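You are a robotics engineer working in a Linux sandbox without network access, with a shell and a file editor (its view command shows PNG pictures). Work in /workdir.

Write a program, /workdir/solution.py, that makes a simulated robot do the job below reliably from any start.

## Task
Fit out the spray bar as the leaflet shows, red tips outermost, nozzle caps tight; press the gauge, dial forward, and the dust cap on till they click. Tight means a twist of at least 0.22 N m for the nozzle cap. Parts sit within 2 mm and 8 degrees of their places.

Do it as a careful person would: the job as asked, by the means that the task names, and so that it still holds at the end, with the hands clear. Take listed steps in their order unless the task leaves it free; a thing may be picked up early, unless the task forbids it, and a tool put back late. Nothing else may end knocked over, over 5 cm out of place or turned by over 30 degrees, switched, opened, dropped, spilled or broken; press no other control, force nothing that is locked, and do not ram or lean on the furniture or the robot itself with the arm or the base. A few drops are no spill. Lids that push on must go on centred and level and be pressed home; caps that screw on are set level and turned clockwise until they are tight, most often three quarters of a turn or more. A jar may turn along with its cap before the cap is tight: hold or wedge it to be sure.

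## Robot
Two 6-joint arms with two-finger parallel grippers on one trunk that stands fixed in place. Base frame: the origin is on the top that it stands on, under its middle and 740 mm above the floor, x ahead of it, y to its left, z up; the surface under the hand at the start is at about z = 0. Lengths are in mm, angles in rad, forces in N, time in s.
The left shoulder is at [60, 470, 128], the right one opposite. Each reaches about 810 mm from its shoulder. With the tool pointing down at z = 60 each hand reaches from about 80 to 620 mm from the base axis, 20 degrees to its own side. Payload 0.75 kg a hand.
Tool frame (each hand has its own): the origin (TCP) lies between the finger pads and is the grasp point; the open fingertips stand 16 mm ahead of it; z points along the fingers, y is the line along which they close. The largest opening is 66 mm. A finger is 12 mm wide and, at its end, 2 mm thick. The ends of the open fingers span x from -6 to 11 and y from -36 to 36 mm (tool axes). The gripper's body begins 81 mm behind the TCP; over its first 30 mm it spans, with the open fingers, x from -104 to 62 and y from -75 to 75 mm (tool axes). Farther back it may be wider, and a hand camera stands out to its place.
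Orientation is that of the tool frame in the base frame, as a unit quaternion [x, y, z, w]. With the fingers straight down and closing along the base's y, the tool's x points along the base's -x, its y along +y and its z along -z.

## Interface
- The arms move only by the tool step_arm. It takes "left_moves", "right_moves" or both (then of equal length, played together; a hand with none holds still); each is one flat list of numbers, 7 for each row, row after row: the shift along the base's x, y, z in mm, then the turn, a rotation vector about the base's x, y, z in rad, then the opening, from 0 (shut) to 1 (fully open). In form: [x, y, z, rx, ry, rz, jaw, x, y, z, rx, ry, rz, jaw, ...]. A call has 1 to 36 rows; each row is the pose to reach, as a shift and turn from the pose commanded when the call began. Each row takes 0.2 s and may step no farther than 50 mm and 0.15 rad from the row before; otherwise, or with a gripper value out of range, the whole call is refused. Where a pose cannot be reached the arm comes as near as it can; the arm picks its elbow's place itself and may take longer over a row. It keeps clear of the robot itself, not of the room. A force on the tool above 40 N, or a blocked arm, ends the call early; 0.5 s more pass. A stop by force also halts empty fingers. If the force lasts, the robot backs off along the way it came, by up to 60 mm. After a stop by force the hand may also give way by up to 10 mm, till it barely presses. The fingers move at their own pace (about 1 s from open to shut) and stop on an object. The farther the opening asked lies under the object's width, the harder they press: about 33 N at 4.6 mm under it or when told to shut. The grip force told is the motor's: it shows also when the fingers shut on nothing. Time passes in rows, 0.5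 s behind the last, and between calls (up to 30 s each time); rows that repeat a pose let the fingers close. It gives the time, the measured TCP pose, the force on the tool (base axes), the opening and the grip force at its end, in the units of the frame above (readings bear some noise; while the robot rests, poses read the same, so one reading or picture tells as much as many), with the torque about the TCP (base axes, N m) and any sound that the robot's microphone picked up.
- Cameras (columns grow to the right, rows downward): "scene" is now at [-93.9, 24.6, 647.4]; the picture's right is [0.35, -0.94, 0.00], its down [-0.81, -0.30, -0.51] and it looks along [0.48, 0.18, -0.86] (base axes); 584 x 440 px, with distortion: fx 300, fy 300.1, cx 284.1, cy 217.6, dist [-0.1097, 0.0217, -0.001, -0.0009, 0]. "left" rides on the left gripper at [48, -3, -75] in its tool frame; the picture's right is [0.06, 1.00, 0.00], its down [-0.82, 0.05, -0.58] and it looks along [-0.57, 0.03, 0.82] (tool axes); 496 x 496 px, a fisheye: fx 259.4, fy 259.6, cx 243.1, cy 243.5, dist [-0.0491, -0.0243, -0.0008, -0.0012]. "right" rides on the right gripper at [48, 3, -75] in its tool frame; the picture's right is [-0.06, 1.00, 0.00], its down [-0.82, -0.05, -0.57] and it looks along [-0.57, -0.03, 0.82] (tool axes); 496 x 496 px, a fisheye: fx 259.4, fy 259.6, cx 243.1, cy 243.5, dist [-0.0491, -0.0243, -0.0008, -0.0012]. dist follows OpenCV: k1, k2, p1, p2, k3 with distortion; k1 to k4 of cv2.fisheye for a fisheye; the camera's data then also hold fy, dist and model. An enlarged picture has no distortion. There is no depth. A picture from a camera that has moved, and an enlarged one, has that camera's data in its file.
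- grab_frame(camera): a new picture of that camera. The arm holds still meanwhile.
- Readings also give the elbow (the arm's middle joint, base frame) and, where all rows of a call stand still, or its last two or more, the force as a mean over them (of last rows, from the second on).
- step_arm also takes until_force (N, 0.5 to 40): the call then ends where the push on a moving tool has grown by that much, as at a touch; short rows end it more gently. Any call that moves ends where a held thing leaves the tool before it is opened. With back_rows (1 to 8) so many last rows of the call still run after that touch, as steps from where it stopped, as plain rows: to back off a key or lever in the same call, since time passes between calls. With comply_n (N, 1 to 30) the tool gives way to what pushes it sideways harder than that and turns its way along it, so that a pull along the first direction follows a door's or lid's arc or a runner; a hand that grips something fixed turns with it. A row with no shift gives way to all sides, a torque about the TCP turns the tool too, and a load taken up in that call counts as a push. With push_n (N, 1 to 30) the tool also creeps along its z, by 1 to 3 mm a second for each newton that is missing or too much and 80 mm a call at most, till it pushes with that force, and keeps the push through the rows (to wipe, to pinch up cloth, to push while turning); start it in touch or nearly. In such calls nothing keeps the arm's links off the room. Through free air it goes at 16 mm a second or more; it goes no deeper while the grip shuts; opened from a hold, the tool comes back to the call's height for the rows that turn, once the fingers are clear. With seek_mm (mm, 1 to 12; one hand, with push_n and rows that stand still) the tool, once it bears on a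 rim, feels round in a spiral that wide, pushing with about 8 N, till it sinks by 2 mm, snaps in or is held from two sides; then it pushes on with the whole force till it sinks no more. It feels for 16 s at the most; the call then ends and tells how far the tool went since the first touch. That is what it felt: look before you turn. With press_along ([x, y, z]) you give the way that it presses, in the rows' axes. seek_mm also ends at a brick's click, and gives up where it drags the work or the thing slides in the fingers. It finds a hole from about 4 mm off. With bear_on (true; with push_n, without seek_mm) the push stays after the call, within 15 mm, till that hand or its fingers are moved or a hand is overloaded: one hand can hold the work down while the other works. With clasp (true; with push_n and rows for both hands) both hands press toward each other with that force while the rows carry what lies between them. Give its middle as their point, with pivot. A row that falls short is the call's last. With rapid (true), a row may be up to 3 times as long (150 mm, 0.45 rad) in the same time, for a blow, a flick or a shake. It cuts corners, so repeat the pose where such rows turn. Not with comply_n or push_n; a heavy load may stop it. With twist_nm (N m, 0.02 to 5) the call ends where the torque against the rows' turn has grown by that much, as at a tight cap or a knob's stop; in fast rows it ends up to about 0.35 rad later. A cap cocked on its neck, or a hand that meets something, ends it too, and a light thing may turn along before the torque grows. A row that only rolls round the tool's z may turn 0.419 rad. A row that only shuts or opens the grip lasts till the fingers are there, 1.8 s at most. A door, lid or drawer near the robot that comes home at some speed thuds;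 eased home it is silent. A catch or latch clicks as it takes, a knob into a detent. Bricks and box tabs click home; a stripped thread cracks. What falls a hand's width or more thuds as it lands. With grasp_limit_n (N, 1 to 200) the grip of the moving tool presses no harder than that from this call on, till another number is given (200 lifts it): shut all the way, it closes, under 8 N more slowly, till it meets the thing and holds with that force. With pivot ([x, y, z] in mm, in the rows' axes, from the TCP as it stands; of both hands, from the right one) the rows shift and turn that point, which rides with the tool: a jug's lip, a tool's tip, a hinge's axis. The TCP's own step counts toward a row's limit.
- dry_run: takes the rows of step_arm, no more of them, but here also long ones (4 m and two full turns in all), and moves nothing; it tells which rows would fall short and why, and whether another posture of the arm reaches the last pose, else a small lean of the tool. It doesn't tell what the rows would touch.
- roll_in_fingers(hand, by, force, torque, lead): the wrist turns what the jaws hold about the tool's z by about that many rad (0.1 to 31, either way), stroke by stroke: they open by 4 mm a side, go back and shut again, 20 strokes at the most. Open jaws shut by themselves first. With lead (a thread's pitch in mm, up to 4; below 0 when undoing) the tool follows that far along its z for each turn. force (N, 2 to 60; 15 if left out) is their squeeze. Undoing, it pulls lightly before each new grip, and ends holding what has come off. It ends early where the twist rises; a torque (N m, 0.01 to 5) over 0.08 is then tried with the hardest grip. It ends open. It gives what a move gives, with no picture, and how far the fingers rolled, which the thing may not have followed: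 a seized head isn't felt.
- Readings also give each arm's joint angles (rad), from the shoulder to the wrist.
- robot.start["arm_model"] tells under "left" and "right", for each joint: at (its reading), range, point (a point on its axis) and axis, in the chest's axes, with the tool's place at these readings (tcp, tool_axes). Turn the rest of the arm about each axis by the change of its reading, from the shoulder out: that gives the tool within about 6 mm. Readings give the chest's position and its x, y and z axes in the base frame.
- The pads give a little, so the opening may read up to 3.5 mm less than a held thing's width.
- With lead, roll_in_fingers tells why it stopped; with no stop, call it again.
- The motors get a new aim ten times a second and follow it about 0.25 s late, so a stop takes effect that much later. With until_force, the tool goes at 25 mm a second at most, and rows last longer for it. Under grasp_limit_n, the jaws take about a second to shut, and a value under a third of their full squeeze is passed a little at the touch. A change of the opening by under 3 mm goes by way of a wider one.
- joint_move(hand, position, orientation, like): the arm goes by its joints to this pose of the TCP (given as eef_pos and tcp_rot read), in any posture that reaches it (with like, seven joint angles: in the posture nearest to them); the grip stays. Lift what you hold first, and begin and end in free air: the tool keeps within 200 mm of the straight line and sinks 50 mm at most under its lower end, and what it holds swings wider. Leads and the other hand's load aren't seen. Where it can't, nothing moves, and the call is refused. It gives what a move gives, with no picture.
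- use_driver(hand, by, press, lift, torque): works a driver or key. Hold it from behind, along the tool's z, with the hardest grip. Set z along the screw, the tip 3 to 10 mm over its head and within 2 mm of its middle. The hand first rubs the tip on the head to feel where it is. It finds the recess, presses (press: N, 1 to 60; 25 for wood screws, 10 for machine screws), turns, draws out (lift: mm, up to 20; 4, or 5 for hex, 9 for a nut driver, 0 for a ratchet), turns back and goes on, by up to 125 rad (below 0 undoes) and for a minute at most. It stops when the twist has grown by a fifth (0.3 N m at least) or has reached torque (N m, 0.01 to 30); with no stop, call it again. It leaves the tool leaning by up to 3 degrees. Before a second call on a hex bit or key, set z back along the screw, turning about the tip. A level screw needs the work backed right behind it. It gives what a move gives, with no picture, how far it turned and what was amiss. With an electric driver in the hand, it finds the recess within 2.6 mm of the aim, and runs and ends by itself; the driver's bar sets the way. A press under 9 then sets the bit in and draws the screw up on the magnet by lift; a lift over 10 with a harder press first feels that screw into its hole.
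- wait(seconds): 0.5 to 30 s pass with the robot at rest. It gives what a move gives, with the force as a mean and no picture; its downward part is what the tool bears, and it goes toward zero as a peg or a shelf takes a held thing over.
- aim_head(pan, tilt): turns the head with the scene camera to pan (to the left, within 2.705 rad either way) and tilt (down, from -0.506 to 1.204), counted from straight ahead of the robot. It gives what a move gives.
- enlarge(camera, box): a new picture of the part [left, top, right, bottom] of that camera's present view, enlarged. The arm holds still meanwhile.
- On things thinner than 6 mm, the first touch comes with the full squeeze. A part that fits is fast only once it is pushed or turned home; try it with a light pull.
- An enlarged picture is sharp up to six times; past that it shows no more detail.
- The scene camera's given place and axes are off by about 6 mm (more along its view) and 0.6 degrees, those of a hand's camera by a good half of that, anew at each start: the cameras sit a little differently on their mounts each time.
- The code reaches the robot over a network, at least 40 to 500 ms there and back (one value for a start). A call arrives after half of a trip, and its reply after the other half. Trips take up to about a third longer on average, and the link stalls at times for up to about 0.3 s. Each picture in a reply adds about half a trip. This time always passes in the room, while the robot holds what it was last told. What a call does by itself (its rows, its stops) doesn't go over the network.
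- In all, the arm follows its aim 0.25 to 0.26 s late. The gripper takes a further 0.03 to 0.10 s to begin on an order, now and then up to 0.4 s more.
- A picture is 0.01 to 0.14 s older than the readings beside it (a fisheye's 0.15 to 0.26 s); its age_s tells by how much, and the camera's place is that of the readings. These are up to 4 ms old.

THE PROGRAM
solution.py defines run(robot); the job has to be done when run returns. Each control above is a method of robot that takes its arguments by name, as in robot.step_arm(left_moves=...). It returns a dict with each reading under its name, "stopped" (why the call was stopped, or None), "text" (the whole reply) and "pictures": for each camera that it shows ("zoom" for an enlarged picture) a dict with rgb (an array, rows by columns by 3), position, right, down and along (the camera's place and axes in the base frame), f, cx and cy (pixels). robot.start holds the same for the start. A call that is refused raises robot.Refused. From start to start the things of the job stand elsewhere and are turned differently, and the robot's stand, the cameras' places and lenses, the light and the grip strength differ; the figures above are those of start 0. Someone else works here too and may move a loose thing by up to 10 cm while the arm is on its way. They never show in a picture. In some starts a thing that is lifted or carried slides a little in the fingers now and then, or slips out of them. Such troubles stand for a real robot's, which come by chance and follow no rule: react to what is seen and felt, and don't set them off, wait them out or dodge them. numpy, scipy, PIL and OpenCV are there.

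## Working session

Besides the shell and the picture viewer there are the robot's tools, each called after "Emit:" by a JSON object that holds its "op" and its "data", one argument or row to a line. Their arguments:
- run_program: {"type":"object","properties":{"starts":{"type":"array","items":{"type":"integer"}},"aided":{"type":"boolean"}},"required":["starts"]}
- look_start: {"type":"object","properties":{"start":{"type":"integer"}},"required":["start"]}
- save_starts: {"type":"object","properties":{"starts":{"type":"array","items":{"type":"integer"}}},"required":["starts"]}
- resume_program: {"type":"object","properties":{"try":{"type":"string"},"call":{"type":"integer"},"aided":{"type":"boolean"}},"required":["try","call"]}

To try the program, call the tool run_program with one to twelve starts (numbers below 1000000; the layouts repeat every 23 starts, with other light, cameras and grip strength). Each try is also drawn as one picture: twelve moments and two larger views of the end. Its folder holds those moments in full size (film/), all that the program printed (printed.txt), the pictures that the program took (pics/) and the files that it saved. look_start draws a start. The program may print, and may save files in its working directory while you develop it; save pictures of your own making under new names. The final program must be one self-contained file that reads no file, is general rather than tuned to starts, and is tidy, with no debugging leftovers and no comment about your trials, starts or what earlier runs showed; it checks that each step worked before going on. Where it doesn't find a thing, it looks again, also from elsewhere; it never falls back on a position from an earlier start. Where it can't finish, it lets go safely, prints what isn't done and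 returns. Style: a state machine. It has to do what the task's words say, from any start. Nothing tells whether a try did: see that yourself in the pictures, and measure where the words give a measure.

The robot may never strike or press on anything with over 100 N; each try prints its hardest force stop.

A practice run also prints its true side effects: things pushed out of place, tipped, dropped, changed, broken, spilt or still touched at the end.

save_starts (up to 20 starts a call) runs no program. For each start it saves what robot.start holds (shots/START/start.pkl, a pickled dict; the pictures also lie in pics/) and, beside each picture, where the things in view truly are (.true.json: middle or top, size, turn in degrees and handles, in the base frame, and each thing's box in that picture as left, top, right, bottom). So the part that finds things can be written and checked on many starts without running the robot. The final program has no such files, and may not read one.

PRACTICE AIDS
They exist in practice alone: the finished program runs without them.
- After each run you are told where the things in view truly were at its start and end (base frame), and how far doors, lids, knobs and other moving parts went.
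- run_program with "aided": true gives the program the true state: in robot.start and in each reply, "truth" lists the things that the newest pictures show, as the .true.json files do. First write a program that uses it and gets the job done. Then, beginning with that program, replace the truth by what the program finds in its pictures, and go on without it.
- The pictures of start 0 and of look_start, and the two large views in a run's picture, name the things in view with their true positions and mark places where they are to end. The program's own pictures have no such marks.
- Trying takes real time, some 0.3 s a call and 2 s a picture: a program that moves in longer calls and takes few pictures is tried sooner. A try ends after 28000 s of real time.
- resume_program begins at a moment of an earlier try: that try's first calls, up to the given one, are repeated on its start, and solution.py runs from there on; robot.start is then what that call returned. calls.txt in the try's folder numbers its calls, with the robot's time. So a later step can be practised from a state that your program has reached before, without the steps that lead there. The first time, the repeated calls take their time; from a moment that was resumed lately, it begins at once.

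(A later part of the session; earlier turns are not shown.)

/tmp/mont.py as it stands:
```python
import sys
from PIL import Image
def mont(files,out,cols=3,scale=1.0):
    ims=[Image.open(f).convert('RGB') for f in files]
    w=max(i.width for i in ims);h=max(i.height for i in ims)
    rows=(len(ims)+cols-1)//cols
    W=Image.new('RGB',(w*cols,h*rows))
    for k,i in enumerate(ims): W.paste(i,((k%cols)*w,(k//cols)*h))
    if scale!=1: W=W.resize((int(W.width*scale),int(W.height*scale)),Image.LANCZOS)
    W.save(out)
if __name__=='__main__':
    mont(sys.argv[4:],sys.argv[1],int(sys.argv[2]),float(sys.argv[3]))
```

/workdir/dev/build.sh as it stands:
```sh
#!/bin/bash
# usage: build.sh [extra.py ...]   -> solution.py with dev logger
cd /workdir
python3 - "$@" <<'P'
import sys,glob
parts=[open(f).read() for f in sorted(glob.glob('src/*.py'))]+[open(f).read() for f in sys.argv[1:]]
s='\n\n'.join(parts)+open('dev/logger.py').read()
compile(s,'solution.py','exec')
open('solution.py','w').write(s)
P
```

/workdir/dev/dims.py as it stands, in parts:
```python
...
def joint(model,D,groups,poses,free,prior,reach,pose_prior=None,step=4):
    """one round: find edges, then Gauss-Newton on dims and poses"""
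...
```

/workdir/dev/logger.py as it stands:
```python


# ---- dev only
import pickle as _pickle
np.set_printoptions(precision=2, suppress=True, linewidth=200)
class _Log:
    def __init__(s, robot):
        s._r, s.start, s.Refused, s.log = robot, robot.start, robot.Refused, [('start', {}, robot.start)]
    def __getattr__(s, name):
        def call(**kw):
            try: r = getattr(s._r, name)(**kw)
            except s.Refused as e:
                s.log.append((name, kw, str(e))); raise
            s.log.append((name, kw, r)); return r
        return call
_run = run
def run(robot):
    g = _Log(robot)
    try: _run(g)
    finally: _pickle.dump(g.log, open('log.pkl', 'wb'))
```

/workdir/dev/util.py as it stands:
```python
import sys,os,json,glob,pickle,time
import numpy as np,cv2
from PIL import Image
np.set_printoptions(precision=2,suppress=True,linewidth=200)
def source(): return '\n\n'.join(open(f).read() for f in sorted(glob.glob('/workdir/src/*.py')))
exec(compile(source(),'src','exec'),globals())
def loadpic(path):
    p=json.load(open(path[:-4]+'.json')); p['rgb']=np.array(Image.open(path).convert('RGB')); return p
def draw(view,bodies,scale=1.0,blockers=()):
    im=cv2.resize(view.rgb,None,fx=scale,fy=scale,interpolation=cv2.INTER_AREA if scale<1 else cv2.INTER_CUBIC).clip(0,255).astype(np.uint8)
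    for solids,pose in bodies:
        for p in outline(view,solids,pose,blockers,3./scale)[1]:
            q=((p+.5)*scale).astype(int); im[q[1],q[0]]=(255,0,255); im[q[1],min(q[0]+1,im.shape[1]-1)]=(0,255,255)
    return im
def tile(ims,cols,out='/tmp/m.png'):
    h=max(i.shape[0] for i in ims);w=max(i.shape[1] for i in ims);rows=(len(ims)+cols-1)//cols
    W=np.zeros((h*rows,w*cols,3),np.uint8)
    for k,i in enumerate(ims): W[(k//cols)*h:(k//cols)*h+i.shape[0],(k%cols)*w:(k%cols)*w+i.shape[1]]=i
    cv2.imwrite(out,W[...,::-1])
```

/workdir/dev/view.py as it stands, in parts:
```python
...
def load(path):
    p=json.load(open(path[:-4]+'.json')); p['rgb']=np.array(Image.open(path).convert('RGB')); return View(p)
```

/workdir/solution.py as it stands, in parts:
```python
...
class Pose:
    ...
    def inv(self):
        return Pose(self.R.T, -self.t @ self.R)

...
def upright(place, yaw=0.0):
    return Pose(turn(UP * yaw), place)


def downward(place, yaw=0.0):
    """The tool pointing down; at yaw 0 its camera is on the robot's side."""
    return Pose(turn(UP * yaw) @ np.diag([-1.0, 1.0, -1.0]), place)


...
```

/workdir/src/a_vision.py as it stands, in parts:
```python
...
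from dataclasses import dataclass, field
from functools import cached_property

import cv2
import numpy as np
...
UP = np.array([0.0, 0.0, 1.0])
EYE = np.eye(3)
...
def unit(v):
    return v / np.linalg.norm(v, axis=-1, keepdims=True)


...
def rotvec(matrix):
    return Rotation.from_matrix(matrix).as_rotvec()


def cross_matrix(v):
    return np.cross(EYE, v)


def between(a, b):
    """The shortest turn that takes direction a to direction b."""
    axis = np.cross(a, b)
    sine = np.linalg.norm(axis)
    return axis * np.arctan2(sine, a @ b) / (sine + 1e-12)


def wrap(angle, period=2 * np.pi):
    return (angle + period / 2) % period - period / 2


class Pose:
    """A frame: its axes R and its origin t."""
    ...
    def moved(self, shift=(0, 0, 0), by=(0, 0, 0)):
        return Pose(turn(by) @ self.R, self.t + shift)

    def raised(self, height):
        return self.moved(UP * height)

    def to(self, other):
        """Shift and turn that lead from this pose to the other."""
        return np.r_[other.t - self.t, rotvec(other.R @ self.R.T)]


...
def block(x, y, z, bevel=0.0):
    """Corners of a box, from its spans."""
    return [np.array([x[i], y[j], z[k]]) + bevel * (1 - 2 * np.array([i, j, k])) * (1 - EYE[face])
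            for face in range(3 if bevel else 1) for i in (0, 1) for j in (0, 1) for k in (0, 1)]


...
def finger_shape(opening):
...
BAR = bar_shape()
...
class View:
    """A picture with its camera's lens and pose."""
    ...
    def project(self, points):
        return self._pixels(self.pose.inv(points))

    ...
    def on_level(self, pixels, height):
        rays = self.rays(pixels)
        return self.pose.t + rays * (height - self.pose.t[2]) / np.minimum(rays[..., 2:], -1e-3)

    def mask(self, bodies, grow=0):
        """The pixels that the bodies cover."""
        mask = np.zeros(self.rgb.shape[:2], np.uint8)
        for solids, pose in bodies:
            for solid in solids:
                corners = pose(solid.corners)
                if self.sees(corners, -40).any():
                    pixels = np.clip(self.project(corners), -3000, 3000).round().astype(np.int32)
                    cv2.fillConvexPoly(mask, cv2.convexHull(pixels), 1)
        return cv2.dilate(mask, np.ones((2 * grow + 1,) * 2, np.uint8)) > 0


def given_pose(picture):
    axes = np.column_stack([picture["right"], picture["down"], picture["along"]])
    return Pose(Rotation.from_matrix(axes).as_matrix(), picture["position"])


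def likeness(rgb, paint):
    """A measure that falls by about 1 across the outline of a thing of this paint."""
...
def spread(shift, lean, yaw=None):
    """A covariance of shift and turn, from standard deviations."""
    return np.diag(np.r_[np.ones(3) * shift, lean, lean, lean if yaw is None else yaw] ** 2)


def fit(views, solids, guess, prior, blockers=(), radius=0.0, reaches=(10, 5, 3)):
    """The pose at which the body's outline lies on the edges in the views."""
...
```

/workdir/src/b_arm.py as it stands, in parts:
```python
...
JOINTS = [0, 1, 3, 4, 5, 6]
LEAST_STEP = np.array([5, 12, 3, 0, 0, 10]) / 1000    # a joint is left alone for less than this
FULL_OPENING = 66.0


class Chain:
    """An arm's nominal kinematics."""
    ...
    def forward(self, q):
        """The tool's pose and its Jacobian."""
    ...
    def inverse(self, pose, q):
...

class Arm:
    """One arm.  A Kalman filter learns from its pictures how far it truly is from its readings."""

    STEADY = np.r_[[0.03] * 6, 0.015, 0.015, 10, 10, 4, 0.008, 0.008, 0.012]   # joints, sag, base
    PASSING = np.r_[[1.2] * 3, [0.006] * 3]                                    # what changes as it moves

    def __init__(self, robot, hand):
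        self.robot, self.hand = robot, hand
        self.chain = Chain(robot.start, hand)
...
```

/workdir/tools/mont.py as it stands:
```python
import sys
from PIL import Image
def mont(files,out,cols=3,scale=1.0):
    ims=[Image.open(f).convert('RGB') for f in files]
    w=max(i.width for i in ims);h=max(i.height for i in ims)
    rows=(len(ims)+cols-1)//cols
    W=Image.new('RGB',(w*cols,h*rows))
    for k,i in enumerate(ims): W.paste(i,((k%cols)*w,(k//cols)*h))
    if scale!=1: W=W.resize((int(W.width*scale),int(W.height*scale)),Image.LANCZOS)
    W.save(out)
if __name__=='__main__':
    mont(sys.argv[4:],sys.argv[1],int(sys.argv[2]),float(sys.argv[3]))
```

```bash
cd /workdir
cd dev; cat > an17.py <<'E'
from util import *
def truth(s):
    T={}
    for f in glob.glob(f'/workdir/shots/{s}/pics/*.true.json'):
        d=json.load(open(f)); d=d if isinstance(d,list) else d.get('things',d.get('truth'))
        for t in d: T[(t['name'],tuple(t['centre']))]=t
    return list(T.values())
if __name__=='__main__':
  for s in range(20):
    T=truth(s); g=[t for t in T if 'gauge' in t['name']]; l=[t for t in T if t['name']=='leaflet'];dc=[t for t in T if 'dust' in t['name']]
    if not g or not l: print(s,'missing',len(T)); continue
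    g,l=g[0],l[0]
    Lf=upright([*l['centre'][:2],0],np.radians(l['yaw']+90))
    tool=downward([*g['centre'][:2],58],np.radians(g['yaw']+90))
    pts=np.array([[-104,y,-81] for y in (-75,0,75)]+[[-16,y,-14] for y in(-50,50)]+[[-28,y,-50] for y in(-65,65)])
    p=Lf.inv(tool(pts)); gap=(-96.5+p[:,2]*143/265-p[:,0])*.88
    P=np.array([t['centre'] for t in T if t['name'] not in('leaflet','strainer rack')]);names=[t['name'] for t in T if t['name'] not in('leaflet','strainer rack')]
    D=np.linalg.norm(P[:,None,:2]-P[:,:2],axis=2)+1e3*np.eye(len(P))
    for i,n in enumerate(names):
        if 'strainer' in n:
            for j,m in enumerate(names):
                if 'strainer' in m: D[i,j]=999
    by=55 if s==15 else 150
    B=np.hypot(P[:,0]-300,np.maximum(abs(P[:,1]-by)-219,0))
    print(s,len(T),'gauge',Lf.inv(g['centre'])[:2],'gap',gap.round(),'dust',Lf.inv(dc[0]['centre'])[:2] if dc else None,'minpair %.0f'%D.min(),'bar',[(names[i][:8],round(B[i])) for i in np.argsort(B)[:2]])
E
python3 an17.py
```

```text
0 16 gauge [-185.75   35.49] gap [ 38.  57.  76.  86. 112.  90. 123.] dust [-396.85  -71.93] minpair 66 bar [('nozzle c', 52), ('red cone', 73)]
1 16 gauge [-193.41    6.01] gap [ 43.  65.  88.  91. 121.  94. 133.] dust [-265.37  149.38] minpair 64 bar [('nozzle c', 35), ('red cone', 49)]
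2 16 gauge [-214.37   32.13] gap [ 76.  78.  81. 122. 125. 128. 132.] dust [-295.31   76.27] minpair 82 bar [('yellow c', 29), ('pressure', 81)]
3 16 gauge [-151.16   31.62] gap [ 66.  34.   2.  91.  49. 106.  50.] dust [-319.53   89.51] minpair 51 bar [('nozzle c', 38), ('blue str', 50)]
4 16 gauge [-189.12 -126.64] gap [ 38.  62.  86.  87. 118.  89. 130.] dust [-302.87 -239.31] minpair 57 bar [('yellow c', 27), ('nozzle c', 29)]
5 16 gauge [-213.19   10.65] gap [ 90.  79.  67. 131. 115. 140. 120.] dust [-233.77  122.3 ] minpair 51 bar [('red cone', 39), ('pressure', 47)]
6 16 gauge [-205.64   12.37] gap [118.  84.  50. 141.  96. 156.  97.] dust [-302.01   -3.94] minpair 61 bar [('pressure', 45), ('nozzle c', 56)]
7 16 gauge [-192.56  -30.64] gap [ 57.  59.  61. 103. 106. 109. 113.] dust [-223.62   80.92] minpair 55 bar [('nozzle c', 35), ('pressure', 47)]
8 16 gauge [-223.57 -121.03] gap [ 65.  99. 133. 111. 157. 113. 171.] dust [-258.88   33.12] minpair 80 bar [('nozzle c', 28), ('yellow c', 44)]
9 16 gauge [-196.88  181.27] gap [ 63.  63.  63. 108. 108. 115. 115.] dust [-287.37  134.39] minpair 45 bar [('nozzle c', 50), ('orange d', 56)]
10 16 gauge [-265.66   51.25] gap [128. 124. 119. 172. 166. 180. 172.] dust [-209.22   43.89] minpair 57 bar [('red cone', 49), ('nozzle c', 67)]
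11 16 gauge [-258.85    1.57] gap [ 99. 124. 149. 148. 180. 150. 193.] dust [-389.65  101.35] minpair 50 bar [('nozzle c', 28), ('blue str', 48)]
12 16 gauge [-218.74   39.74] gap [ 70.  84.  99. 118. 138. 122. 148.] dust [-351.87  -77.72] minpair 67 bar [('red cone', 47), ('nozzle c', 47)]
13 16 gauge [-243.    -79.48] gap [ 82. 125. 167. 124. 181. 125. 198.] dust [-506.39  -86.46] minpair 52 bar [('pressure', 57), ('yellow c', 73)]
14 16 gauge [-223.64  -12.72] gap [ 72.  90. 108. 120. 145. 124. 155.] dust [-274.26  -40.41] minpair 54 bar [('nozzle c', 32), ('pressure', 51)]
15 16 gauge [-275.09   45.59] gap [188. 149. 110. 206. 154. 222. 155.] dust [-465.96  105.52] minpair 45 bar [('red cone', 49), ('nozzle c', 62)]
16 16 gauge [-200.3    -4.45] gap [ 55.  68.  80. 103. 120. 108. 129.] dust [-346.55  163.63] minpair 62 bar [('yellow c', 47), ('nozzle c', 53)]
17 16 gauge [-208.97    6.17] gap [ 68.  74.  80. 115. 123. 121. 131.] dust [-293.81   56.54] minpair 56 bar [('nozzle c', 59), ('pressure', 60)]
18 missing 15
19 15 gauge [-142.97  -54.51] gap [ 70.  32.  -6.  89.  38. 105.  39.] dust [-387.29  -70.25] minpair 49 bar [('red cone', 37), ('nozzle c', 46)]
```

```bash
cd /workdir; python3 - <<'E'
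s=open('src/b_arm.py').read()
head=s[:s.index("class Arm:")]
head=head.replace('''LEAST_STEP = np.array([5, 12, 3, 0, 0, 10]) / 1000    # a joint is left alone for less than this
FULL_OPENING = 66.0
''','''LEAST_STEP = np.array([5, 12, 5, 0, 0, 10]) / 1000    # a joint is left alone for less than this
FULL_OPENING = 66.0
HAND_LENGTH, ARM_LENGTH = 200.0, 590.0                # wrist to TCP; shoulder to wrist, at most
''')
head+='''class Slipped(Exception):
    """The held part has left the fingers."""


class Arm:
    """One arm.  A Kalman filter learns from its pictures how far it truly is from its readings."""

    STEADY = np.r_[[0.03] * 6, 0.015, 0.015, 10, 10, 4, 0.008, 0.008, 0.012]   # joints, sag, base
    PASSING = np.r_[[1.2] * 3, [0.006] * 3]                                    # what changes as it moves

    def __init__(self, robot, hand):
        self.robot, self.hand = robot, hand
        self.chain = Chain(robot.start, hand)
        self.shoulder = self.chain.points[1]
        self.error, self.doubt = np.zeros(20), np.diag(np.r_[self.STEADY, self.PASSING] ** 2)
        self.slack, self.reading = np.zeros(6), None
        self.read(robot.start)
        self.jaw, self.calibrated = self.opening, False
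        self.lens = robot.start["pictures"][hand]
        self.mount = self.reading.inv @ given_pose(self.lens)
        self.home = downward(self.shoulder * [1, 0.92, 0] + [210, 0, 300])

    def read(self, reply):
        reading = Pose(Rotation.from_quat(reply[self.hand + "_tcp_rot"]).as_matrix(),
                       reply[self.hand + "_eef_pos"])
        way = reading.to(self.reading or reading)
        keep = np.r_[np.ones(14), [0.97 * np.exp(-np.linalg.norm(way / ([150] * 3 + [1] * 3)))] * 6]
        self.error = keep * self.error
        self.doubt = keep * self.doubt * keep[:, None] + np.diag((1 - keep ** 2) * np.r_[self.STEADY, self.PASSING] ** 2)
        self.q = self.chain.inverse(reading, np.array(reply[self.hand + "_joint angles"])[JOINTS])
        self.reply, self.reading, self.opening = reply, reading, reply[self.hand + "_opening"]

    # -- where the tool is

    def _basis(self, q):
        tool, jacobian = self.chain.forward(q)
        sag = jacobian[:, 1:3] * jacobian[2, 1:3] / 400
        return tool, np.c_[jacobian, sag, lever(tool.t - [250, 100, 0]), np.eye(6)]

    @property
    def tool(self):
        tool, basis = self._basis(self.q)
        return tool.moved(*np.split(basis @ self.error, 2))

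    @property
    def fingers(self):
        return finger_shape(self.opening), self.tool

    def joints_for(self, pose, q):
        for _ in range(3):
            q = self.chain.inverse(pose.moved(*np.split(-self._basis(q)[1] @ self.error, 2)), q)
        return q

    def learn(self, match, truth, tolerance):
        """Correct the tool's pose, given where a fitted body truly is; return the body's new pose."""
        before = self.tool
        effect = lever(match.pose.t - before.t) @ self._basis(self.q)[1]
        noise = np.linalg.inv(match.information + np.linalg.inv(spread(100, 1))) + tolerance
        gain = self.doubt @ effect.T @ np.linalg.inv(effect @ self.doubt @ effect.T + noise)
        self.error = self.error + gain @ match.pose.to(truth)
        self.doubt = self.doubt - gain @ effect @ self.doubt
        return self.tool @ before.inv @ match.pose

    def look(self, at=None, span=0.0):
        """The whole picture, or the part within `span` mm of a point, enlarged."""
        camera = self.tool @ self.mount
        if at is None:
            return View(self.robot.grab_frame(camera=self.hand)["pictures"][self.hand], camera)
        box = View(self.lens, camera).box(at, span)
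        return View(self.robot.enlarge(camera=self.hand, box=box)["pictures"]["zoom"], camera)

    # -- what it can reach

    def bearing(self, place):
        return np.arctan2(*(place - self.shoulder)[1::-1])

    def twist(self, pose):
        return wrap(pose.yaw - self.bearing(pose.t))

    def stretch(self, pose):
        return np.linalg.norm(pose([0, 0, -HAND_LENGTH]) - self.shoulder) / ARM_LENGTH

    def eased(self, pose):
        """The pose, leant back toward the shoulder as far as the arm's length asks."""
        axis = unit(np.cross(pose.t - self.shoulder, UP))
        for _ in range(20):
            if self.stretch(pose) < 0.975:
                break
            pose = pose.moved(by=0.04 * axis)
        return pose

    # -- moving

    def _play(self, q):
        """How far behind its aim friction keeps each joint."""
        reach = np.linalg.norm((self.chain.forward(q)[0].t - self.shoulder)[:2])
        return np.array([1.5, max(13, 0.047 * reach), 7, 1.5, 3.5, 1.5]) / 1000

    def _follow(self, legs, **options):
        """Play straight legs, each given as its joint aim and its pace (1 is the fastest)."""
        poses = [self.chain.forward(self.q + self.slack)[0]]
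        for aim, pace in legs:
            start = poses[-1]
            way = start.to(self.chain.forward(aim)[0])
            count = int(max(np.linalg.norm(way[:3]) / 45, np.linalg.norm(way[3:]) / 0.14) / pace) + 1
            poses += [start.moved(*np.split(way * (i + 1) / count, 2)) for i in range(count)]
        for first in range(0, len(poses) - 1, 20):
            rows = [[*poses[first].to(pose), self.jaw / FULL_OPENING] for pose in poses[first + 1:first + 21]]
            self.read(self.robot.step_arm(**{self.hand + "_moves": np.ravel(rows).tolist()}, **options))
            if self.reply["stopped"]:
                break
        play = self._play(self.q)
        self.slack = np.clip(legs[-1][0] - self.q, -play, play)

    def move(self, *poses, pace=0.3, lead=0.0, **options):
        """Go straight through poses.  Where a joint's step is too small to take, the others make up
        for it, so that the point `lead` mm ahead of the TCP still gets to its place."""
        q, slack, legs = self.q, self.slack, []
        for pose in poses:
            goal = self.joints_for(pose, q)
            still = np.abs(goal - q) < LEAST_STEP
            slope = np.diag([1, 1, 1, 20, 20, 20]) @ lever(lead * pose.R[:, 2]) @ self.chain.forward(goal)[1]
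            goal[~still] += np.linalg.pinv(slope[:, ~still]) @ slope[:, still] @ (goal - q)[still]
            goal[still] = q[still]
            slack = np.where(np.abs(goal - q) > 0.001, np.sign(goal - q) * self._play(goal), slack)
            slack[1] *= not still[1]
            if not legs and np.abs(goal - q).max() > 0.02:
                legs.append((q + slack, 1))
            legs.append((goal + slack, pace))
            q = goal
        self._follow(legs + legs[-1:], **options)

    def trim(self, pose, across=0.6, along=2.0, lead=0.0):
        """Move till the point `lead` mm ahead of the TCP rests this near its place."""
        for _ in range(8):
            miss = pose([0, 0, lead]) - self.tool([0, 0, lead])
            if np.hypot(*miss[:2]) < across and abs(miss[2]) < along and np.linalg.norm(self.tool.to(pose)[3:]) < 0.03:
                return True
            self.move(pose, lead=lead)
        return False

    def travel(self, pose, height):
        """Rise to `height` at least, and cross over to the pose, or to `height` above it."""
        start = self.tool
        poses = [self.eased(start.raised(height - start.t[2]))] if start.t[2] < height - 12 else []
        start, end = (Pose(p.R, [*p.t[:2], max(p.t[2], height)]) for p in (start, pose))
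        swing = UP * (self.bearing(end.t) + self.twist(end) - self.bearing(start.t) - self.twist(start))
        way = start.to(end.moved(by=-swing))
        count = int(np.linalg.norm(way[:3]) / 180 + abs(swing[2]) / 1.1) + 1
        for share in np.arange(1, count + 1) / count:
            poses.append(self.eased(start.moved(*np.split(way * share, 2)).moved(by=swing * share)))
        self.move(*poses, pace=1.0)

    def grip(self, opening, **options):
        self.jaw = opening
        self._follow([(self.q + self.slack, 1)], **options)
'''
open('src/b_arm.py','w').write(head)
s=open('src/a_vision.py').read()
s=s.replace('''def between(a, b):''','''def lever(arm):
    """What a shift and turn at one point come to at a point `arm` away from it."""
    return np.block([[EYE, -cross_matrix(arm)], [0 * EYE, EYE]])


def between(a, b):''')
s=s.replace('''    def mask(self, bodies, grow=0):''','''    def box(self, point, span):
        """The part of the picture to enlarge, to see `span` mm to each side of a point."""
        half = span * self.f[0] / np.linalg.norm(point - self.pose.t)
        half = np.clip(half * self.size / self.size[0], self.size / 12, self.size / 2 - 1)
        middle = np.clip(self.project(point), half, self.size - 1 - half)
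        return np.r_[middle - half, middle + half].round().astype(int).tolist()

    def mask(self, bodies, grow=0):''')
s=s.replace("from functools import cached_property\n","from functools import cached_property\nfrom itertools import combinations\n")
open('src/a_vision.py','w').write(s)
E
cat > dev/e4.py <<'E'
def find_bar(view):
    _, _, stats, centres = cv2.connectedComponentsWithStats((likeness(view.rgb, "green") > 0.35).astype(np.uint8))
    for a, b in combinations(view.on_level(centres[1 + np.argsort(-stats[1:, 4])[:4]], 38), 2):
        if abs(np.linalg.norm(a - b) - 144) < 18:
            guess = upright((a + b) / 2 - 38 * UP, wrap(np.arctan2(b[0] - a[0], a[1] - b[1]), np.pi))
            match = fit([view], BAR, guess, spread(8, 0.012, 0.05), radius=20, reaches=(4, 3, 2))
            if match.share > 0.5:
                return match.pose

def run(robot):
    f=open('dev.txt','w')
    arms=[Arm(robot,h) for h in ('left','right')]
    for a in arms: a.jaw=40; a.travel(a.home,300)
    robot.aim_head(pan=0.15,tilt=0.95)
    r=robot.grab_frame(camera='scene'); view=View(r['pictures']['scene']); truth=r['truth']
    bar=find_bar(view)
    z=View(robot.enlarge(camera='scene',box=view.box(bar.t+40*UP,260))['pictures']['zoom'])
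    m=fit([z],BAR,bar,spread(8,.012,.05),reaches=(6,4,3)); print('bar',bar.t,m.pose.t,m.pose.yaw,m.pose.lean,m.share,file=f)
    bar=upright(m.pose.t*[1,1,0],m.pose.yaw)
    for c in ([300,380,0],[200,120,0],[280,-200,0]): robot.enlarge(camera='scene',box=view.box(np.array(c,float),270))
    for a,y in zip(arms,(100,-150)):
        a.travel(downward(bar([0,y,175]),bar.yaw),175)
        v=a.look(a.tool([0,0,6]),40)
        m=fit([v],*a.fingers,spread(4,.006),radius=6,reaches=(12,6,3))
        print(a.hand,'fingers',(a.tool.inv@m.pose).t,rotvec((a.tool.inv@m.pose).R),m.share,m.count,a.opening,file=f)
        a.mount=m.pose.inv@v.pose
        v=a.look(); m=fit([v],BAR,bar,spread(20,.07),[a.fingers],radius=40,reaches=(14,8,5,3))
        print('bar1',m.pose.to(bar)[:3],np.degrees(m.pose.to(bar)[3:]),m.share,file=f); a.learn(m,bar,spread(1,.01))
        v=a.look(bar([0,y,50]),110); m=fit([v],BAR,bar,spread(4,.02),[a.fingers])
        print('bar2',m.pose.to(bar)[:3],np.degrees(m.pose.to(bar)[3:]),m.share,file=f); a.learn(m,bar,spread(.3,.003))
        names=['strainer','red','gauge','dust'] if y>0 else ['yellow','nozzle']
        for n in names:
            c=[t for t in truth if n in t['name'] and 'rack' not in t['name']]
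            if not c: print('no',n,file=f); continue
            t=min(c,key=lambda t:np.linalg.norm(np.array(t['centre'])-a.shoulder)); p=np.array(t['centre'],float)
            a.travel(downward(p,a.bearing(p)),150); print(n,p,a.tool.t,a.reply['stopped'],file=f)
            a.look(); a.look(p,45)
        a.travel(a.home,150)
    f.close()
E
dev/build.sh dev/e4.py
```

```text
(no output)
```

Emit:
{"op": "run_program", "data": {
  "starts": [0,3,8,11,15,19],
  "aided": true
}}

```text
start 0: the program ran to its end; ended at 45 s after 36 calls; force stops 0; side effects: none; picture: runs/010_start0/film.png
truly, at the start (base frame, mm): blue strainer middle [95.0, 313.0, 16.0], turned -71.0 degrees; blue strainer middle [112.0, 266.0, 16.0], turned -71.0 degrees; blue strainer middle [128.0, 219.0, 16.0], turned -71.0 degrees; blue strainer middle [145.0, 171.0, 16.0], turned -71.0 degrees; red cone tip middle [207.0, 147.0, 10.0], turned -57.0 degrees; yellow cone tip middle [71.0, 85.0, 10.0], turned -64.0 degrees; yellow cone tip middle [244.0, -155.0, 10.0], turned -68.0 degrees; red cone tip middle [227.0, 48.0, 10.0], turned -79.0 degrees; nozzle cap middle [136.0, -132.0, 9.0], turned -85.0 degrees; nozzle cap middle [250.0, -83.0, 9.0], turned -102.0 degrees; nozzle cap middle [386.0, -30.0, 9.0], turned -71.0 degrees; nozzle cap middle [314.0, -151.0, 9.0], turned -117.0 degrees; pressure gauge middle [435.0, 455.0, 38.0], turned -81.0 degrees; orange dust cap middle [211.0, 378.0, 9.0], turned -79.0 degrees; strainer rack middle [120.0, 242.0, 7.0], turned -71.0 degrees; leaflet middle [614.0, 394.0, 133.0], turned -98.0 degrees
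truly, at the end (base frame, mm): blue strainer middle [95.0, 313.0, 16.0], turned -71.0 degrees; blue strainer middle [112.0, 266.0, 16.0], turned -71.0 degrees; blue strainer middle [128.0, 219.0, 16.0], turned -71.0 degrees; blue strainer middle [145.0, 171.0, 16.0], turned -71.0 degrees; red cone tip middle [207.0, 147.0, 10.0], turned -57.0 degrees; yellow cone tip middle [71.0, 85.0, 10.0], turned -64.0 degrees; yellow cone tip middle [244.0, -155.0, 10.0], turned -68.0 degrees; red cone tip middle [227.0, 48.0, 10.0], turned -79.0 degrees; nozzle cap middle [136.0, -132.0, 9.0], turned -85.0 degrees; nozzle cap middle [250.0, -83.0, 9.0], turned -102.0 degrees; nozzle cap middle [386.0, -30.0, 9.0], turned -71.0 degrees; nozzle cap middle [314.0, -151.0, 9.0], turned -117.0 degrees; pressure gauge middle [435.0, 455.0, 38.0], turned -81.0 degrees; orange dust cap middle [211.0, 378.0, 9.0], turned -79.0 degrees; strainer rack middle [120.0, 242.0, 7.0], turned -71.0 degrees; leaflet middle [614.0, 394.0, 133.0], turned -98.0 degrees

start 3: the program ran to its end; ended at 33 s after 36 calls; force stops 0; side effects: none; picture: runs/010_start3/film.png
truly, at the start (base frame, mm): blue strainer middle [171.0, 287.0, 16.0], turned -58.0 degrees; blue strainer middle [197.0, 245.0, 16.0], turned -58.0 degrees; blue strainer middle [223.0, 202.0, 16.0], turned -58.0 degrees; blue strainer middle [250.0, 160.0, 16.0], turned -58.0 degrees; red cone tip middle [128.0, 92.0, 10.0], turned -94.0 degrees; yellow cone tip middle [71.0, 62.0, 10.0], turned -112.0 degrees; yellow cone tip middle [163.0, -76.0, 10.0], turned -84.0 degrees; red cone tip middle [179.0, 87.0, 10.0], turned -78.0 degrees; nozzle cap middle [196.0, -171.0, 9.0], turned -93.0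 degrees; nozzle cap middle [337.0, -77.0, 9.0], turned -111.0 degrees; nozzle cap middle [323.0, -185.0, 9.0], turned -117.0 degrees; nozzle cap middle [295.0, -243.0, 9.0], turned -94.0 degrees; pressure gauge middle [443.0, 396.0, 38.0], turned -115.0 degrees; orange dust cap middle [271.0, 442.0, 9.0], turned -60.0 degrees; leaflet middle [596.0, 375.0, 133.0], turned -86.0 degrees; strainer rack middle [210.0, 223.0, 7.0], turned -58.0 degrees
truly, at the end (base frame, mm): blue strainer middle [171.0, 287.0, 16.0], turned -58.0 degrees; blue strainer middle [197.0, 245.0, 16.0], turned -58.0 degrees; blue strainer middle [223.0, 202.0, 16.0], turned -58.0 degrees; blue strainer middle [250.0, 160.0, 16.0], turned -58.0 degrees; red cone tip middle [128.0, 92.0, 10.0], turned -94.0 degrees; yellow cone tip middle [71.0, 62.0, 10.0], turned -112.0 degrees; yellow cone tip middle [163.0, -76.0, 10.0], turned -84.0 degrees; red cone tip middle [179.0, 87.0, 10.0], turned -78.0 degrees; nozzle cap middle [196.0, -171.0, 9.0], turned -93.0 degrees; nozzle cap middle [337.0, -77.0, 9.0], turned -111.0 degrees; nozzle cap middle [323.0, -185.0, 9.0], turned -117.0 degrees; nozzle cap middle [295.0, -243.0, 9.0], turned -94.0 degrees; pressure gauge middle [443.0, 396.0, 38.0], turned -115.0 degrees; orange dust cap middle [271.0, 442.0, 9.0], turned -60.0 degrees; strainer rack middle [210.0, 223.0, 7.0], turned -58.0 degrees; leaflet middle [596.0, 375.0, 133.0], turned -86.0 degrees

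start 8: the program ran to its end; ended at 43 s after 36 calls; force stops 0; side effects: none; picture: runs/010_start8/film.png
truly, at the start (base frame, mm): blue strainer middle [246.0, 408.0, 16.0], turned -122.0 degrees; blue strainer middle [219.0, 365.0, 16.0], turned -122.0 degrees; blue strainer middle [193.0, 323.0, 16.0], turned -122.0 degrees; blue strainer middle [166.0, 281.0, 16.0], turned -122.0 degrees; red cone tip middle [223.0, 167.0, 10.0], turned -102.0 degrees; yellow cone tip middle [256.0, -14.0, 10.0], turned -111.0 degrees; yellow cone tip middle [138.0, -8.0, 10.0], turned -54.0 degrees; red cone tip middle [88.0, 102.0, 10.0], turned -103.0 degrees; nozzle cap middle [139.0, -155.0, 9.0], turned -119.0 degrees; nozzle cap middle [317.0, -91.0, 9.0], turned -85.0 degrees; nozzle cap middle [446.0, -144.0, 9.0], turned -72.0 degrees; nozzle cap middle [288.0, -166.0, 9.0], turned -61.0 degrees; pressure gauge middle [358.0, 339.0, 38.0], turned -65.0 degrees; orange dust cap middle [339.0, 496.0, 9.0], turned -100.0 degrees; strainer rack middle [206.0, 344.0, 7.0], turned -122.0 degrees; leaflet middle [593.0, 436.0, 133.0], turned -96.0 degrees
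truly, at the end (base frame, mm): blue strainer middle [246.0, 408.0, 16.0], turned -122.0 degrees; blue strainer middle [219.0, 365.0, 16.0], turned -122.0 degrees; blue strainer middle [193.0, 323.0, 16.0], turned -122.0 degrees; blue strainer middle [166.0, 281.0, 16.0], turned -122.0 degrees; red cone tip middle [223.0, 167.0, 10.0], turned -102.0 degrees; yellow cone tip middle [256.0, -14.0, 10.0], turned -111.0 degrees; yellow cone tip middle [138.0, -8.0, 10.0], turned -54.0 degrees; red cone tip middle [88.0, 102.0, 10.0], turned -103.0 degrees; nozzle cap middle [139.0, -155.0, 9.0], turned -119.0 degrees; nozzle cap middle [317.0, -91.0, 9.0], turned -85.0 degrees; nozzle cap middle [446.0, -144.0, 9.0], turned -72.0 degrees; nozzle cap middle [288.0, -166.0, 9.0], turned -61.0 degrees; pressure gauge middle [358.0, 339.0, 38.0], turned -65.0 degrees; orange dust cap middle [339.0, 496.0, 9.0], turned -100.0 degrees; strainer rack middle [206.0, 344.0, 7.0], turned -122.0 degrees; leaflet middle [593.0, 436.0, 133.0], turned -96.0 degrees

start 11: the program ran to its end; ended at 43 s after 36 calls; force stops 0; side effects: none; picture: runs/010_start11/film.png
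truly, at the start (base frame, mm): blue strainer middle [184.0, 281.0, 16.0], turned -63.0 degrees; blue strainer middle [207.0, 237.0, 16.0], turned -63.0 degrees; blue strainer middle [230.0, 192.0, 16.0], turned -63.0 degrees; blue strainer middle [252.0, 148.0, 16.0], turned -63.0 degrees; red cone tip middle [123.0, 114.0, 10.0], turned -53.0 degrees; yellow cone tip middle [210.0, -33.0, 10.0], turned -96.0 degrees; yellow cone tip middle [172.0, -75.0, 10.0], turned -78.0 degrees; red cone tip middle [251.0, -4.0, 10.0], turned -58.0 degrees; nozzle cap middle [76.0, -154.0, 9.0], turned -68.0 degrees; nozzle cap middle [360.0, -74.0, 9.0], turned -100.0 degrees; nozzle cap middle [296.0, -97.0, 9.0], turned -111.0 degrees; nozzle cap middle [295.0, -256.0, 9.0], turned -96.0 degrees; pressure gauge middle [365.0, 374.0, 38.0], turned -63.0 degrees; orange dust cap middle [226.0, 462.0, 9.0], turned -53.0 degrees; strainer rack middle [218.0, 214.0, 7.0], turned -63.0 degrees; leaflet middle [623.0, 395.0, 133.0], turned -85.0 degrees
truly, at the end (base frame, mm): blue strainer middle [184.0, 281.0, 16.0], turned -63.0 degrees; blue strainer middle [207.0, 237.0, 16.0], turned -63.0 degrees; blue strainer middle [230.0, 192.0, 16.0], turned -63.0 degrees; blue strainer middle [252.0, 148.0, 16.0], turned -63.0 degrees; red cone tip middle [123.0, 114.0, 10.0], turned -53.0 degrees; yellow cone tip middle [210.0, -33.0, 10.0], turned -96.0 degrees; yellow cone tip middle [172.0, -75.0, 10.0], turned -78.0 degrees; red cone tip middle [251.0, -4.0, 10.0], turned -58.0 degrees; nozzle cap middle [76.0, -154.0, 9.0], turned -68.0 degrees; nozzle cap middle [360.0, -74.0, 9.0], turned -100.0 degrees; nozzle cap middle [296.0, -97.0, 9.0], turned -111.0 degrees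; nozzle cap middle [295.0, -256.0, 9.0], turned -96.0 degrees; pressure gauge middle [365.0, 374.0, 38.0], turned -63.0 degrees; orange dust cap middle [226.0, 462.0, 9.0], turned -53.0 degrees; strainer rack middle [218.0, 214.0, 7.0], turned -63.0 degrees; leaflet middle [623.0, 395.0, 133.0], turned -85.0 degrees

start 15: the program ran to its end; ended at 41 s after 36 calls; force stops 0; side effects: none; picture: runs/010_start15/film.png
truly, at the start (base frame, mm): blue strainer middle [217.0, 270.0, 16.0], turned -118.0 degrees; blue strainer middle [194.0, 226.0, 16.0], turned -118.0 degrees; blue strainer middle [171.0, 182.0, 16.0], turned -118.0 degrees; blue strainer middle [147.0, 138.0, 16.0], turned -118.0 degrees; red cone tip middle [251.0, -103.0, 10.0], turned -65.0 degrees; yellow cone tip middle [123.0, -139.0, 10.0], turned -110.0 degrees; yellow cone tip middle [113.0, -183.0, 10.0], turned -118.0 degrees; red cone tip middle [191.0, -35.0, 10.0], turned -87.0 degrees; nozzle cap middle [108.0, -249.0, 9.0], turned -55.0 degrees; nozzle cap middle [253.0, -205.0, 9.0], turned -57.0 degrees; nozzle cap middle [404.0, -233.0, 9.0], turned -70.0 degrees; nozzle cap middle [329.0, -360.0, 9.0], turned -74.0 degrees; pressure gauge middle [282.0, 340.0, 38.0], turned -110.0 degrees; orange dust cap middle [82.0, 345.0, 9.0], turned -119.0 degrees; leaflet middle [559.0, 372.0, 133.0], turned -74.0 degrees; strainer rack middle [182.0, 204.0, 7.0], turned -118.0 degrees
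truly, at the end (base frame, mm): blue strainer middle [217.0, 270.0, 16.0], turned -118.0 degrees; blue strainer middle [194.0, 226.0, 16.0], turned -118.0 degrees; blue strainer middle [171.0, 182.0, 16.0], turned -118.0 degrees; blue strainer middle [147.0, 138.0, 16.0], turned -118.0 degrees; red cone tip middle [251.0, -103.0, 10.0], turned -65.0 degrees; yellow cone tip middle [123.0, -139.0, 10.0], turned -110.0 degrees; yellow cone tip middle [113.0, -183.0, 10.0], turned -118.0 degrees; red cone tip middle [191.0, -35.0, 10.0], turned -87.0 degrees; nozzle cap middle [108.0, -249.0, 9.0], turned -55.0 degrees; nozzle cap middle [253.0, -205.0, 9.0], turned -57.0 degrees; nozzle cap middle [404.0, -233.0, 9.0], turned -70.0 degrees; nozzle cap middle [329.0, -360.0, 9.0], turned -74.0 degrees; pressure gauge middle [282.0, 340.0, 38.0], turned -110.0 degrees; orange dust cap middle [82.0, 345.0, 9.0], turned -119.0 degrees; leaflet middle [559.0, 372.0, 133.0], turned -74.0 degrees; strainer rack middle [182.0, 204.0, 7.0], turned -118.0 degrees

start 19: the program ran to its end; ended at 51 s after 36 calls; force stops 0; side effects: none; picture: runs/010_start19/film.png
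truly, at the start (base frame, mm): blue strainer middle [144.0, 265.0, 16.0], turned -67.0 degrees; blue strainer middle [164.0, 219.0, 16.0], turned -67.0 degrees; blue strainer middle [183.0, 173.0, 16.0], turned -67.0 degrees; blue strainer middle [202.0, 127.0, 16.0], turned -67.0 degrees; red cone tip middle [263.0, -36.0, 10.0], turned -100.0 degrees; yellow cone tip middle [133.0, 33.0, 10.0], turned -125.0 degrees; yellow cone tip middle [97.0, -11.0, 10.0], turned -90.0 degrees; red cone tip middle [216.0, 0.0, 10.0], turned -64.0 degrees; nozzle cap middle [257.0, -85.0, 9.0], turned -107.0 degrees; nozzle cap middle [377.0, -47.0, 9.0], turned -73.0 degrees; nozzle cap middle [329.0, -145.0, 9.0], turned -87.0 degrees; nozzle cap middle [240.0, -228.0, 9.0], turned -60.0 degrees; pressure gauge middle [388.0, 362.0, 38.0], turned -124.0 degrees; orange dust cap middle [144.0, 342.0, 9.0], turned -74.0 degrees; leaflet middle [530.0, 419.0, 133.0], turned -89.0 degrees
truly, at the end (base frame, mm): blue strainer middle [144.0, 265.0, 16.0], turned -67.0 degrees; blue strainer middle [164.0, 219.0, 16.0], turned -67.0 degrees; blue strainer middle [183.0, 173.0, 16.0], turned -67.0 degrees; blue strainer middle [202.0, 127.0, 16.0], turned -67.0 degrees; red cone tip middle [263.0, -36.0, 10.0], turned -100.0 degrees; yellow cone tip middle [133.0, 33.0, 10.0], turned -125.0 degrees; yellow cone tip middle [97.0, -11.0, 10.0], turned -90.0 degrees; red cone tip middle [216.0, 0.0, 10.0], turned -64.0 degrees; nozzle cap middle [257.0, -85.0, 9.0], turned -107.0 degrees; nozzle cap middle [377.0, -47.0, 9.0], turned -73.0 degrees; nozzle cap middle [329.0, -145.0, 9.0], turned -87.0 degrees; nozzle cap middle [240.0, -228.0, 9.0], turned -60.0 degrees; pressure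 gauge middle [388.0, 362.0, 38.0], turned -124.0 degrees; orange dust cap middle [144.0, 342.0, 9.0], turned -74.0 degrees; leaflet middle [530.0, 419.0, 133.0], turned -89.0 degrees; strainer rack middle [173.0, 196.0, 7.0], turned -67.0 degrees
```

```bash
cd /workdir; grep -h -E "bar|fing|no " runs/010*/dev.txt; tail -4 runs/010_start3/dev.txt; ls runs/010_start0/pics | grep png | tr '\n' ' '; python3 tools/mont.py /tmp/m.png 3 1 runs/010_start*/pics/004_scene.png
```

```text
bar [298.61 163.98   8.65] [297.2  162.94   9.15] 0.010789752250044022 0.00012241616186719725 0.9390519187358917
left fingers [1.23 1.81 3.39] [ 0. -0.  0.] 1.0 145 40.0
bar1 [-9.36 16.13  0.6 ] [-0.11  1.76  1.67] 0.8295454545454546
bar2 [-0.11 -0.12 -0.12] [-0.11  0.03  0.09] 0.7923728813559322
right fingers [ 0.75  0.94 -3.44] [-0.01 -0.    0.  ] 0.8910256410256411 139 40.0
bar1 [-5.15 23.62  4.58] [ 1.91 -0.02 -1.91] 0.7903225806451613
bar2 [-0.18  0.13 -0.06] [-0.07 -0.19 -0.27] 0.7840909090909091
bar [310.   151.31  -4.6 ] [309.8  150.32  -6.48] 0.0021067412209119945 0.007757262056186303 0.9202733485193622
left fingers [2.4  1.89 2.79] [-0.  0.  0.] 0.9795918367346939 144 40.0
bar1 [ 8.61  4.5  -1.34] [0.99 0.47 1.4 ] 0.8143236074270557
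bar2 [ 0.16 -0.02  0.65] [ 0.16 -0.16  0.04] 0.8011695906432749
right fingers [ 4.71 -0.51 -1.92] [ 0. -0.  0.] 0.8516129032258064 132 40.0
bar1 [ 7.38 -6.49 -0.37] [-0.74  1.49 -1.14] 0.7378917378917379
bar2 [0.29 0.03 0.02] [-0.17  0.13 -0.09] 0.7564102564102564
bar [304.94  55.75  -5.97] [304.72  54.91  -7.63] 0.0029749239907799854 0.004044207802175821 0.8995633187772926
left fingers [0.87 1.12 0.84] [ 0.01  0.   -0.  ] 1.0 150 40.0
bar1 [-0.61  8.04  1.3 ] [-0.1   1.82  1.83] 0.7713498622589532
bar2 [0.1  0.06 0.15] [0.11 0.03 0.1 ] 0.8292682926829268
right fingers [-0.8   1.49  1.67] [-0.   -0.01 -0.  ] 1.0 147 40.0
bar1 [ 0.18 19.15  4.87] [ 1.69 -1.76  1.99] 0.7988980716253443
bar2 [0.22 0.02 0.04] [ 0.03 -0.14  0.04] 0.8471337579617835
bar [299.73 149.16   0.92] [298.44 147.98   1.36] -0.0018906902329636948 0.0067805282228699275 0.9211711711711712
left fingers [ 1.77 -3.31  3.63] [ 0. -0.  0.] 0.9795918367346939 144 40.1
bar1 [-1.34 -4.15  0.93] [ 0.39 -1.72 -1.84] 0.8074866310160428
bar2 [-0.01 -0.3  -0.17] [ 0.02 -0.22 -0.04] 0.8579881656804734
right fingers [ 4.26 -2.22 -6.34] [ 0.   -0.   -0.01] 0.96875 155 40.1
bar1 [12.41 -2.03 -5.51] [-1.67 -3.74 -2.18] 0.7899408284023669
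bar2 [-0.23  0.47 -0.31] [-0.24 -0.4  -0.25] 0.7843137254901961
bar [299.45 157.76  -3.24] [298.91 157.2   -3.7 ] 0.010788300025157155 0.0044825542588364 0.908883826879271
left fingers [ 7.08  0.29 -3.94] [ 0.  0. -0.] 0.49044585987261147 77 40.0
bar1 [-6.52  8.45  4.42] [0.5  1.04 1.13] 0.7762430939226519
bar2 [ 0.18 -0.11  0.41] [ 0.07 -0.05  0.08] 0.8292682926829268
right fingers [ 2.16 -1.33  4.55] [ 0.   -0.01  0.  ] 0.8680555555555556 125 40.0
bar1 [-3.06 10.73  5.31] [ 1.49  2.17 -2.9 ] 0.7752808988764045
bar2 [-0.08  0.27  0.1 ] [-0.    0.14 -0.23] 0.8364779874213837
bar [285.9  148.49  12.13] [282.69 146.74  14.94] 0.0006762468046267762 0.00782092508805686 0.9121621621621622
left fingers [ 5.1  -0.66 -2.86] [ 0.01 -0.    0.  ] 0.9872611464968153 155 40.0
bar1 [-15.81   1.84  -3.82] [ 2.64 -3.24 -5.62] 0.7887700534759359
bar2 [-0.56 -0.05  0.45] [ 0.33 -0.34 -0.13] 0.8604651162790697
right fingers [ 0.11 -2.8  -1.3 ] [-0. -0.  0.] 1.0 152 40.0
bar1 [ -9.53 -17.28 -11.14] [-3.93 -2.74  0.29] 0.7661538461538462
bar2 [-0.34  0.6  -0.49] [-0.36 -0.17 -0.15] 0.7724137931034483
bar1 [-3.06 10.73  5.31] [ 1.49  2.17 -2.9 ] 0.7752808988764045
bar2 [-0.08  0.27  0.1 ] [-0.    0.14 -0.23] 0.8364779874213837
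yellow [163. -76.  10.] [161.5  -76.43 144.17] None
nozzle [ 295. -243.    9.] [ 295.4  -242.53  154.05] None
000_left.png 000_right.png 000_scene.png 005_scene.png 006_zoom.png 007_zoom.png 008_zoom.png 009_zoom.png 011_zoom.png 012_left.png 014_zoom.png 016_left.png 017_zoom.png 020_left.png 021_zoom.png 024_left.png 025_zoom.png 027_left.png 028_zoom.png 032_zoom.png 033_right.png 034_zoom.png 037_right.png 038_zoom.png 040_right.png 041_zoom.png Traceback (most recent call last):
  File "/workdir/tools/mont.py", line 12, in <module>
    mont(sys.argv[4:],sys.argv[1],int(sys.argv[2]),float(sys.argv[3]))
    ~~~~^^^^^^^^^^^^^^^^^^^^^^^^^^^^^^^^^^^^^^^^^^^^^^^^^^^^^^^^^^^^^^
  File "/workdir/tools/mont.py", line 4, in mont
    ims=[Image.open(f).convert('RGB') for f in files]
         ~~~~~~~~~~^^^
    fp = builtins.open(filename, "rb")
FileNotFoundError: [Errno 2] No such file or directory: 'runs/010_start*/pics/004_scene.png'
```

```bash
cd /workdir; python3 tools/mont.py /tmp/m.png 3 0.9 runs/010_start*/pics/005_scene.png;  python3 tools/mont.py /tmp/m2.png 6 0.5 runs/010_start*/pics/011_zoom.png runs/010_start*/pics/032_zoom.png runs/010_start*/pics/025_zoom.png
```

```text
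(no output)
```

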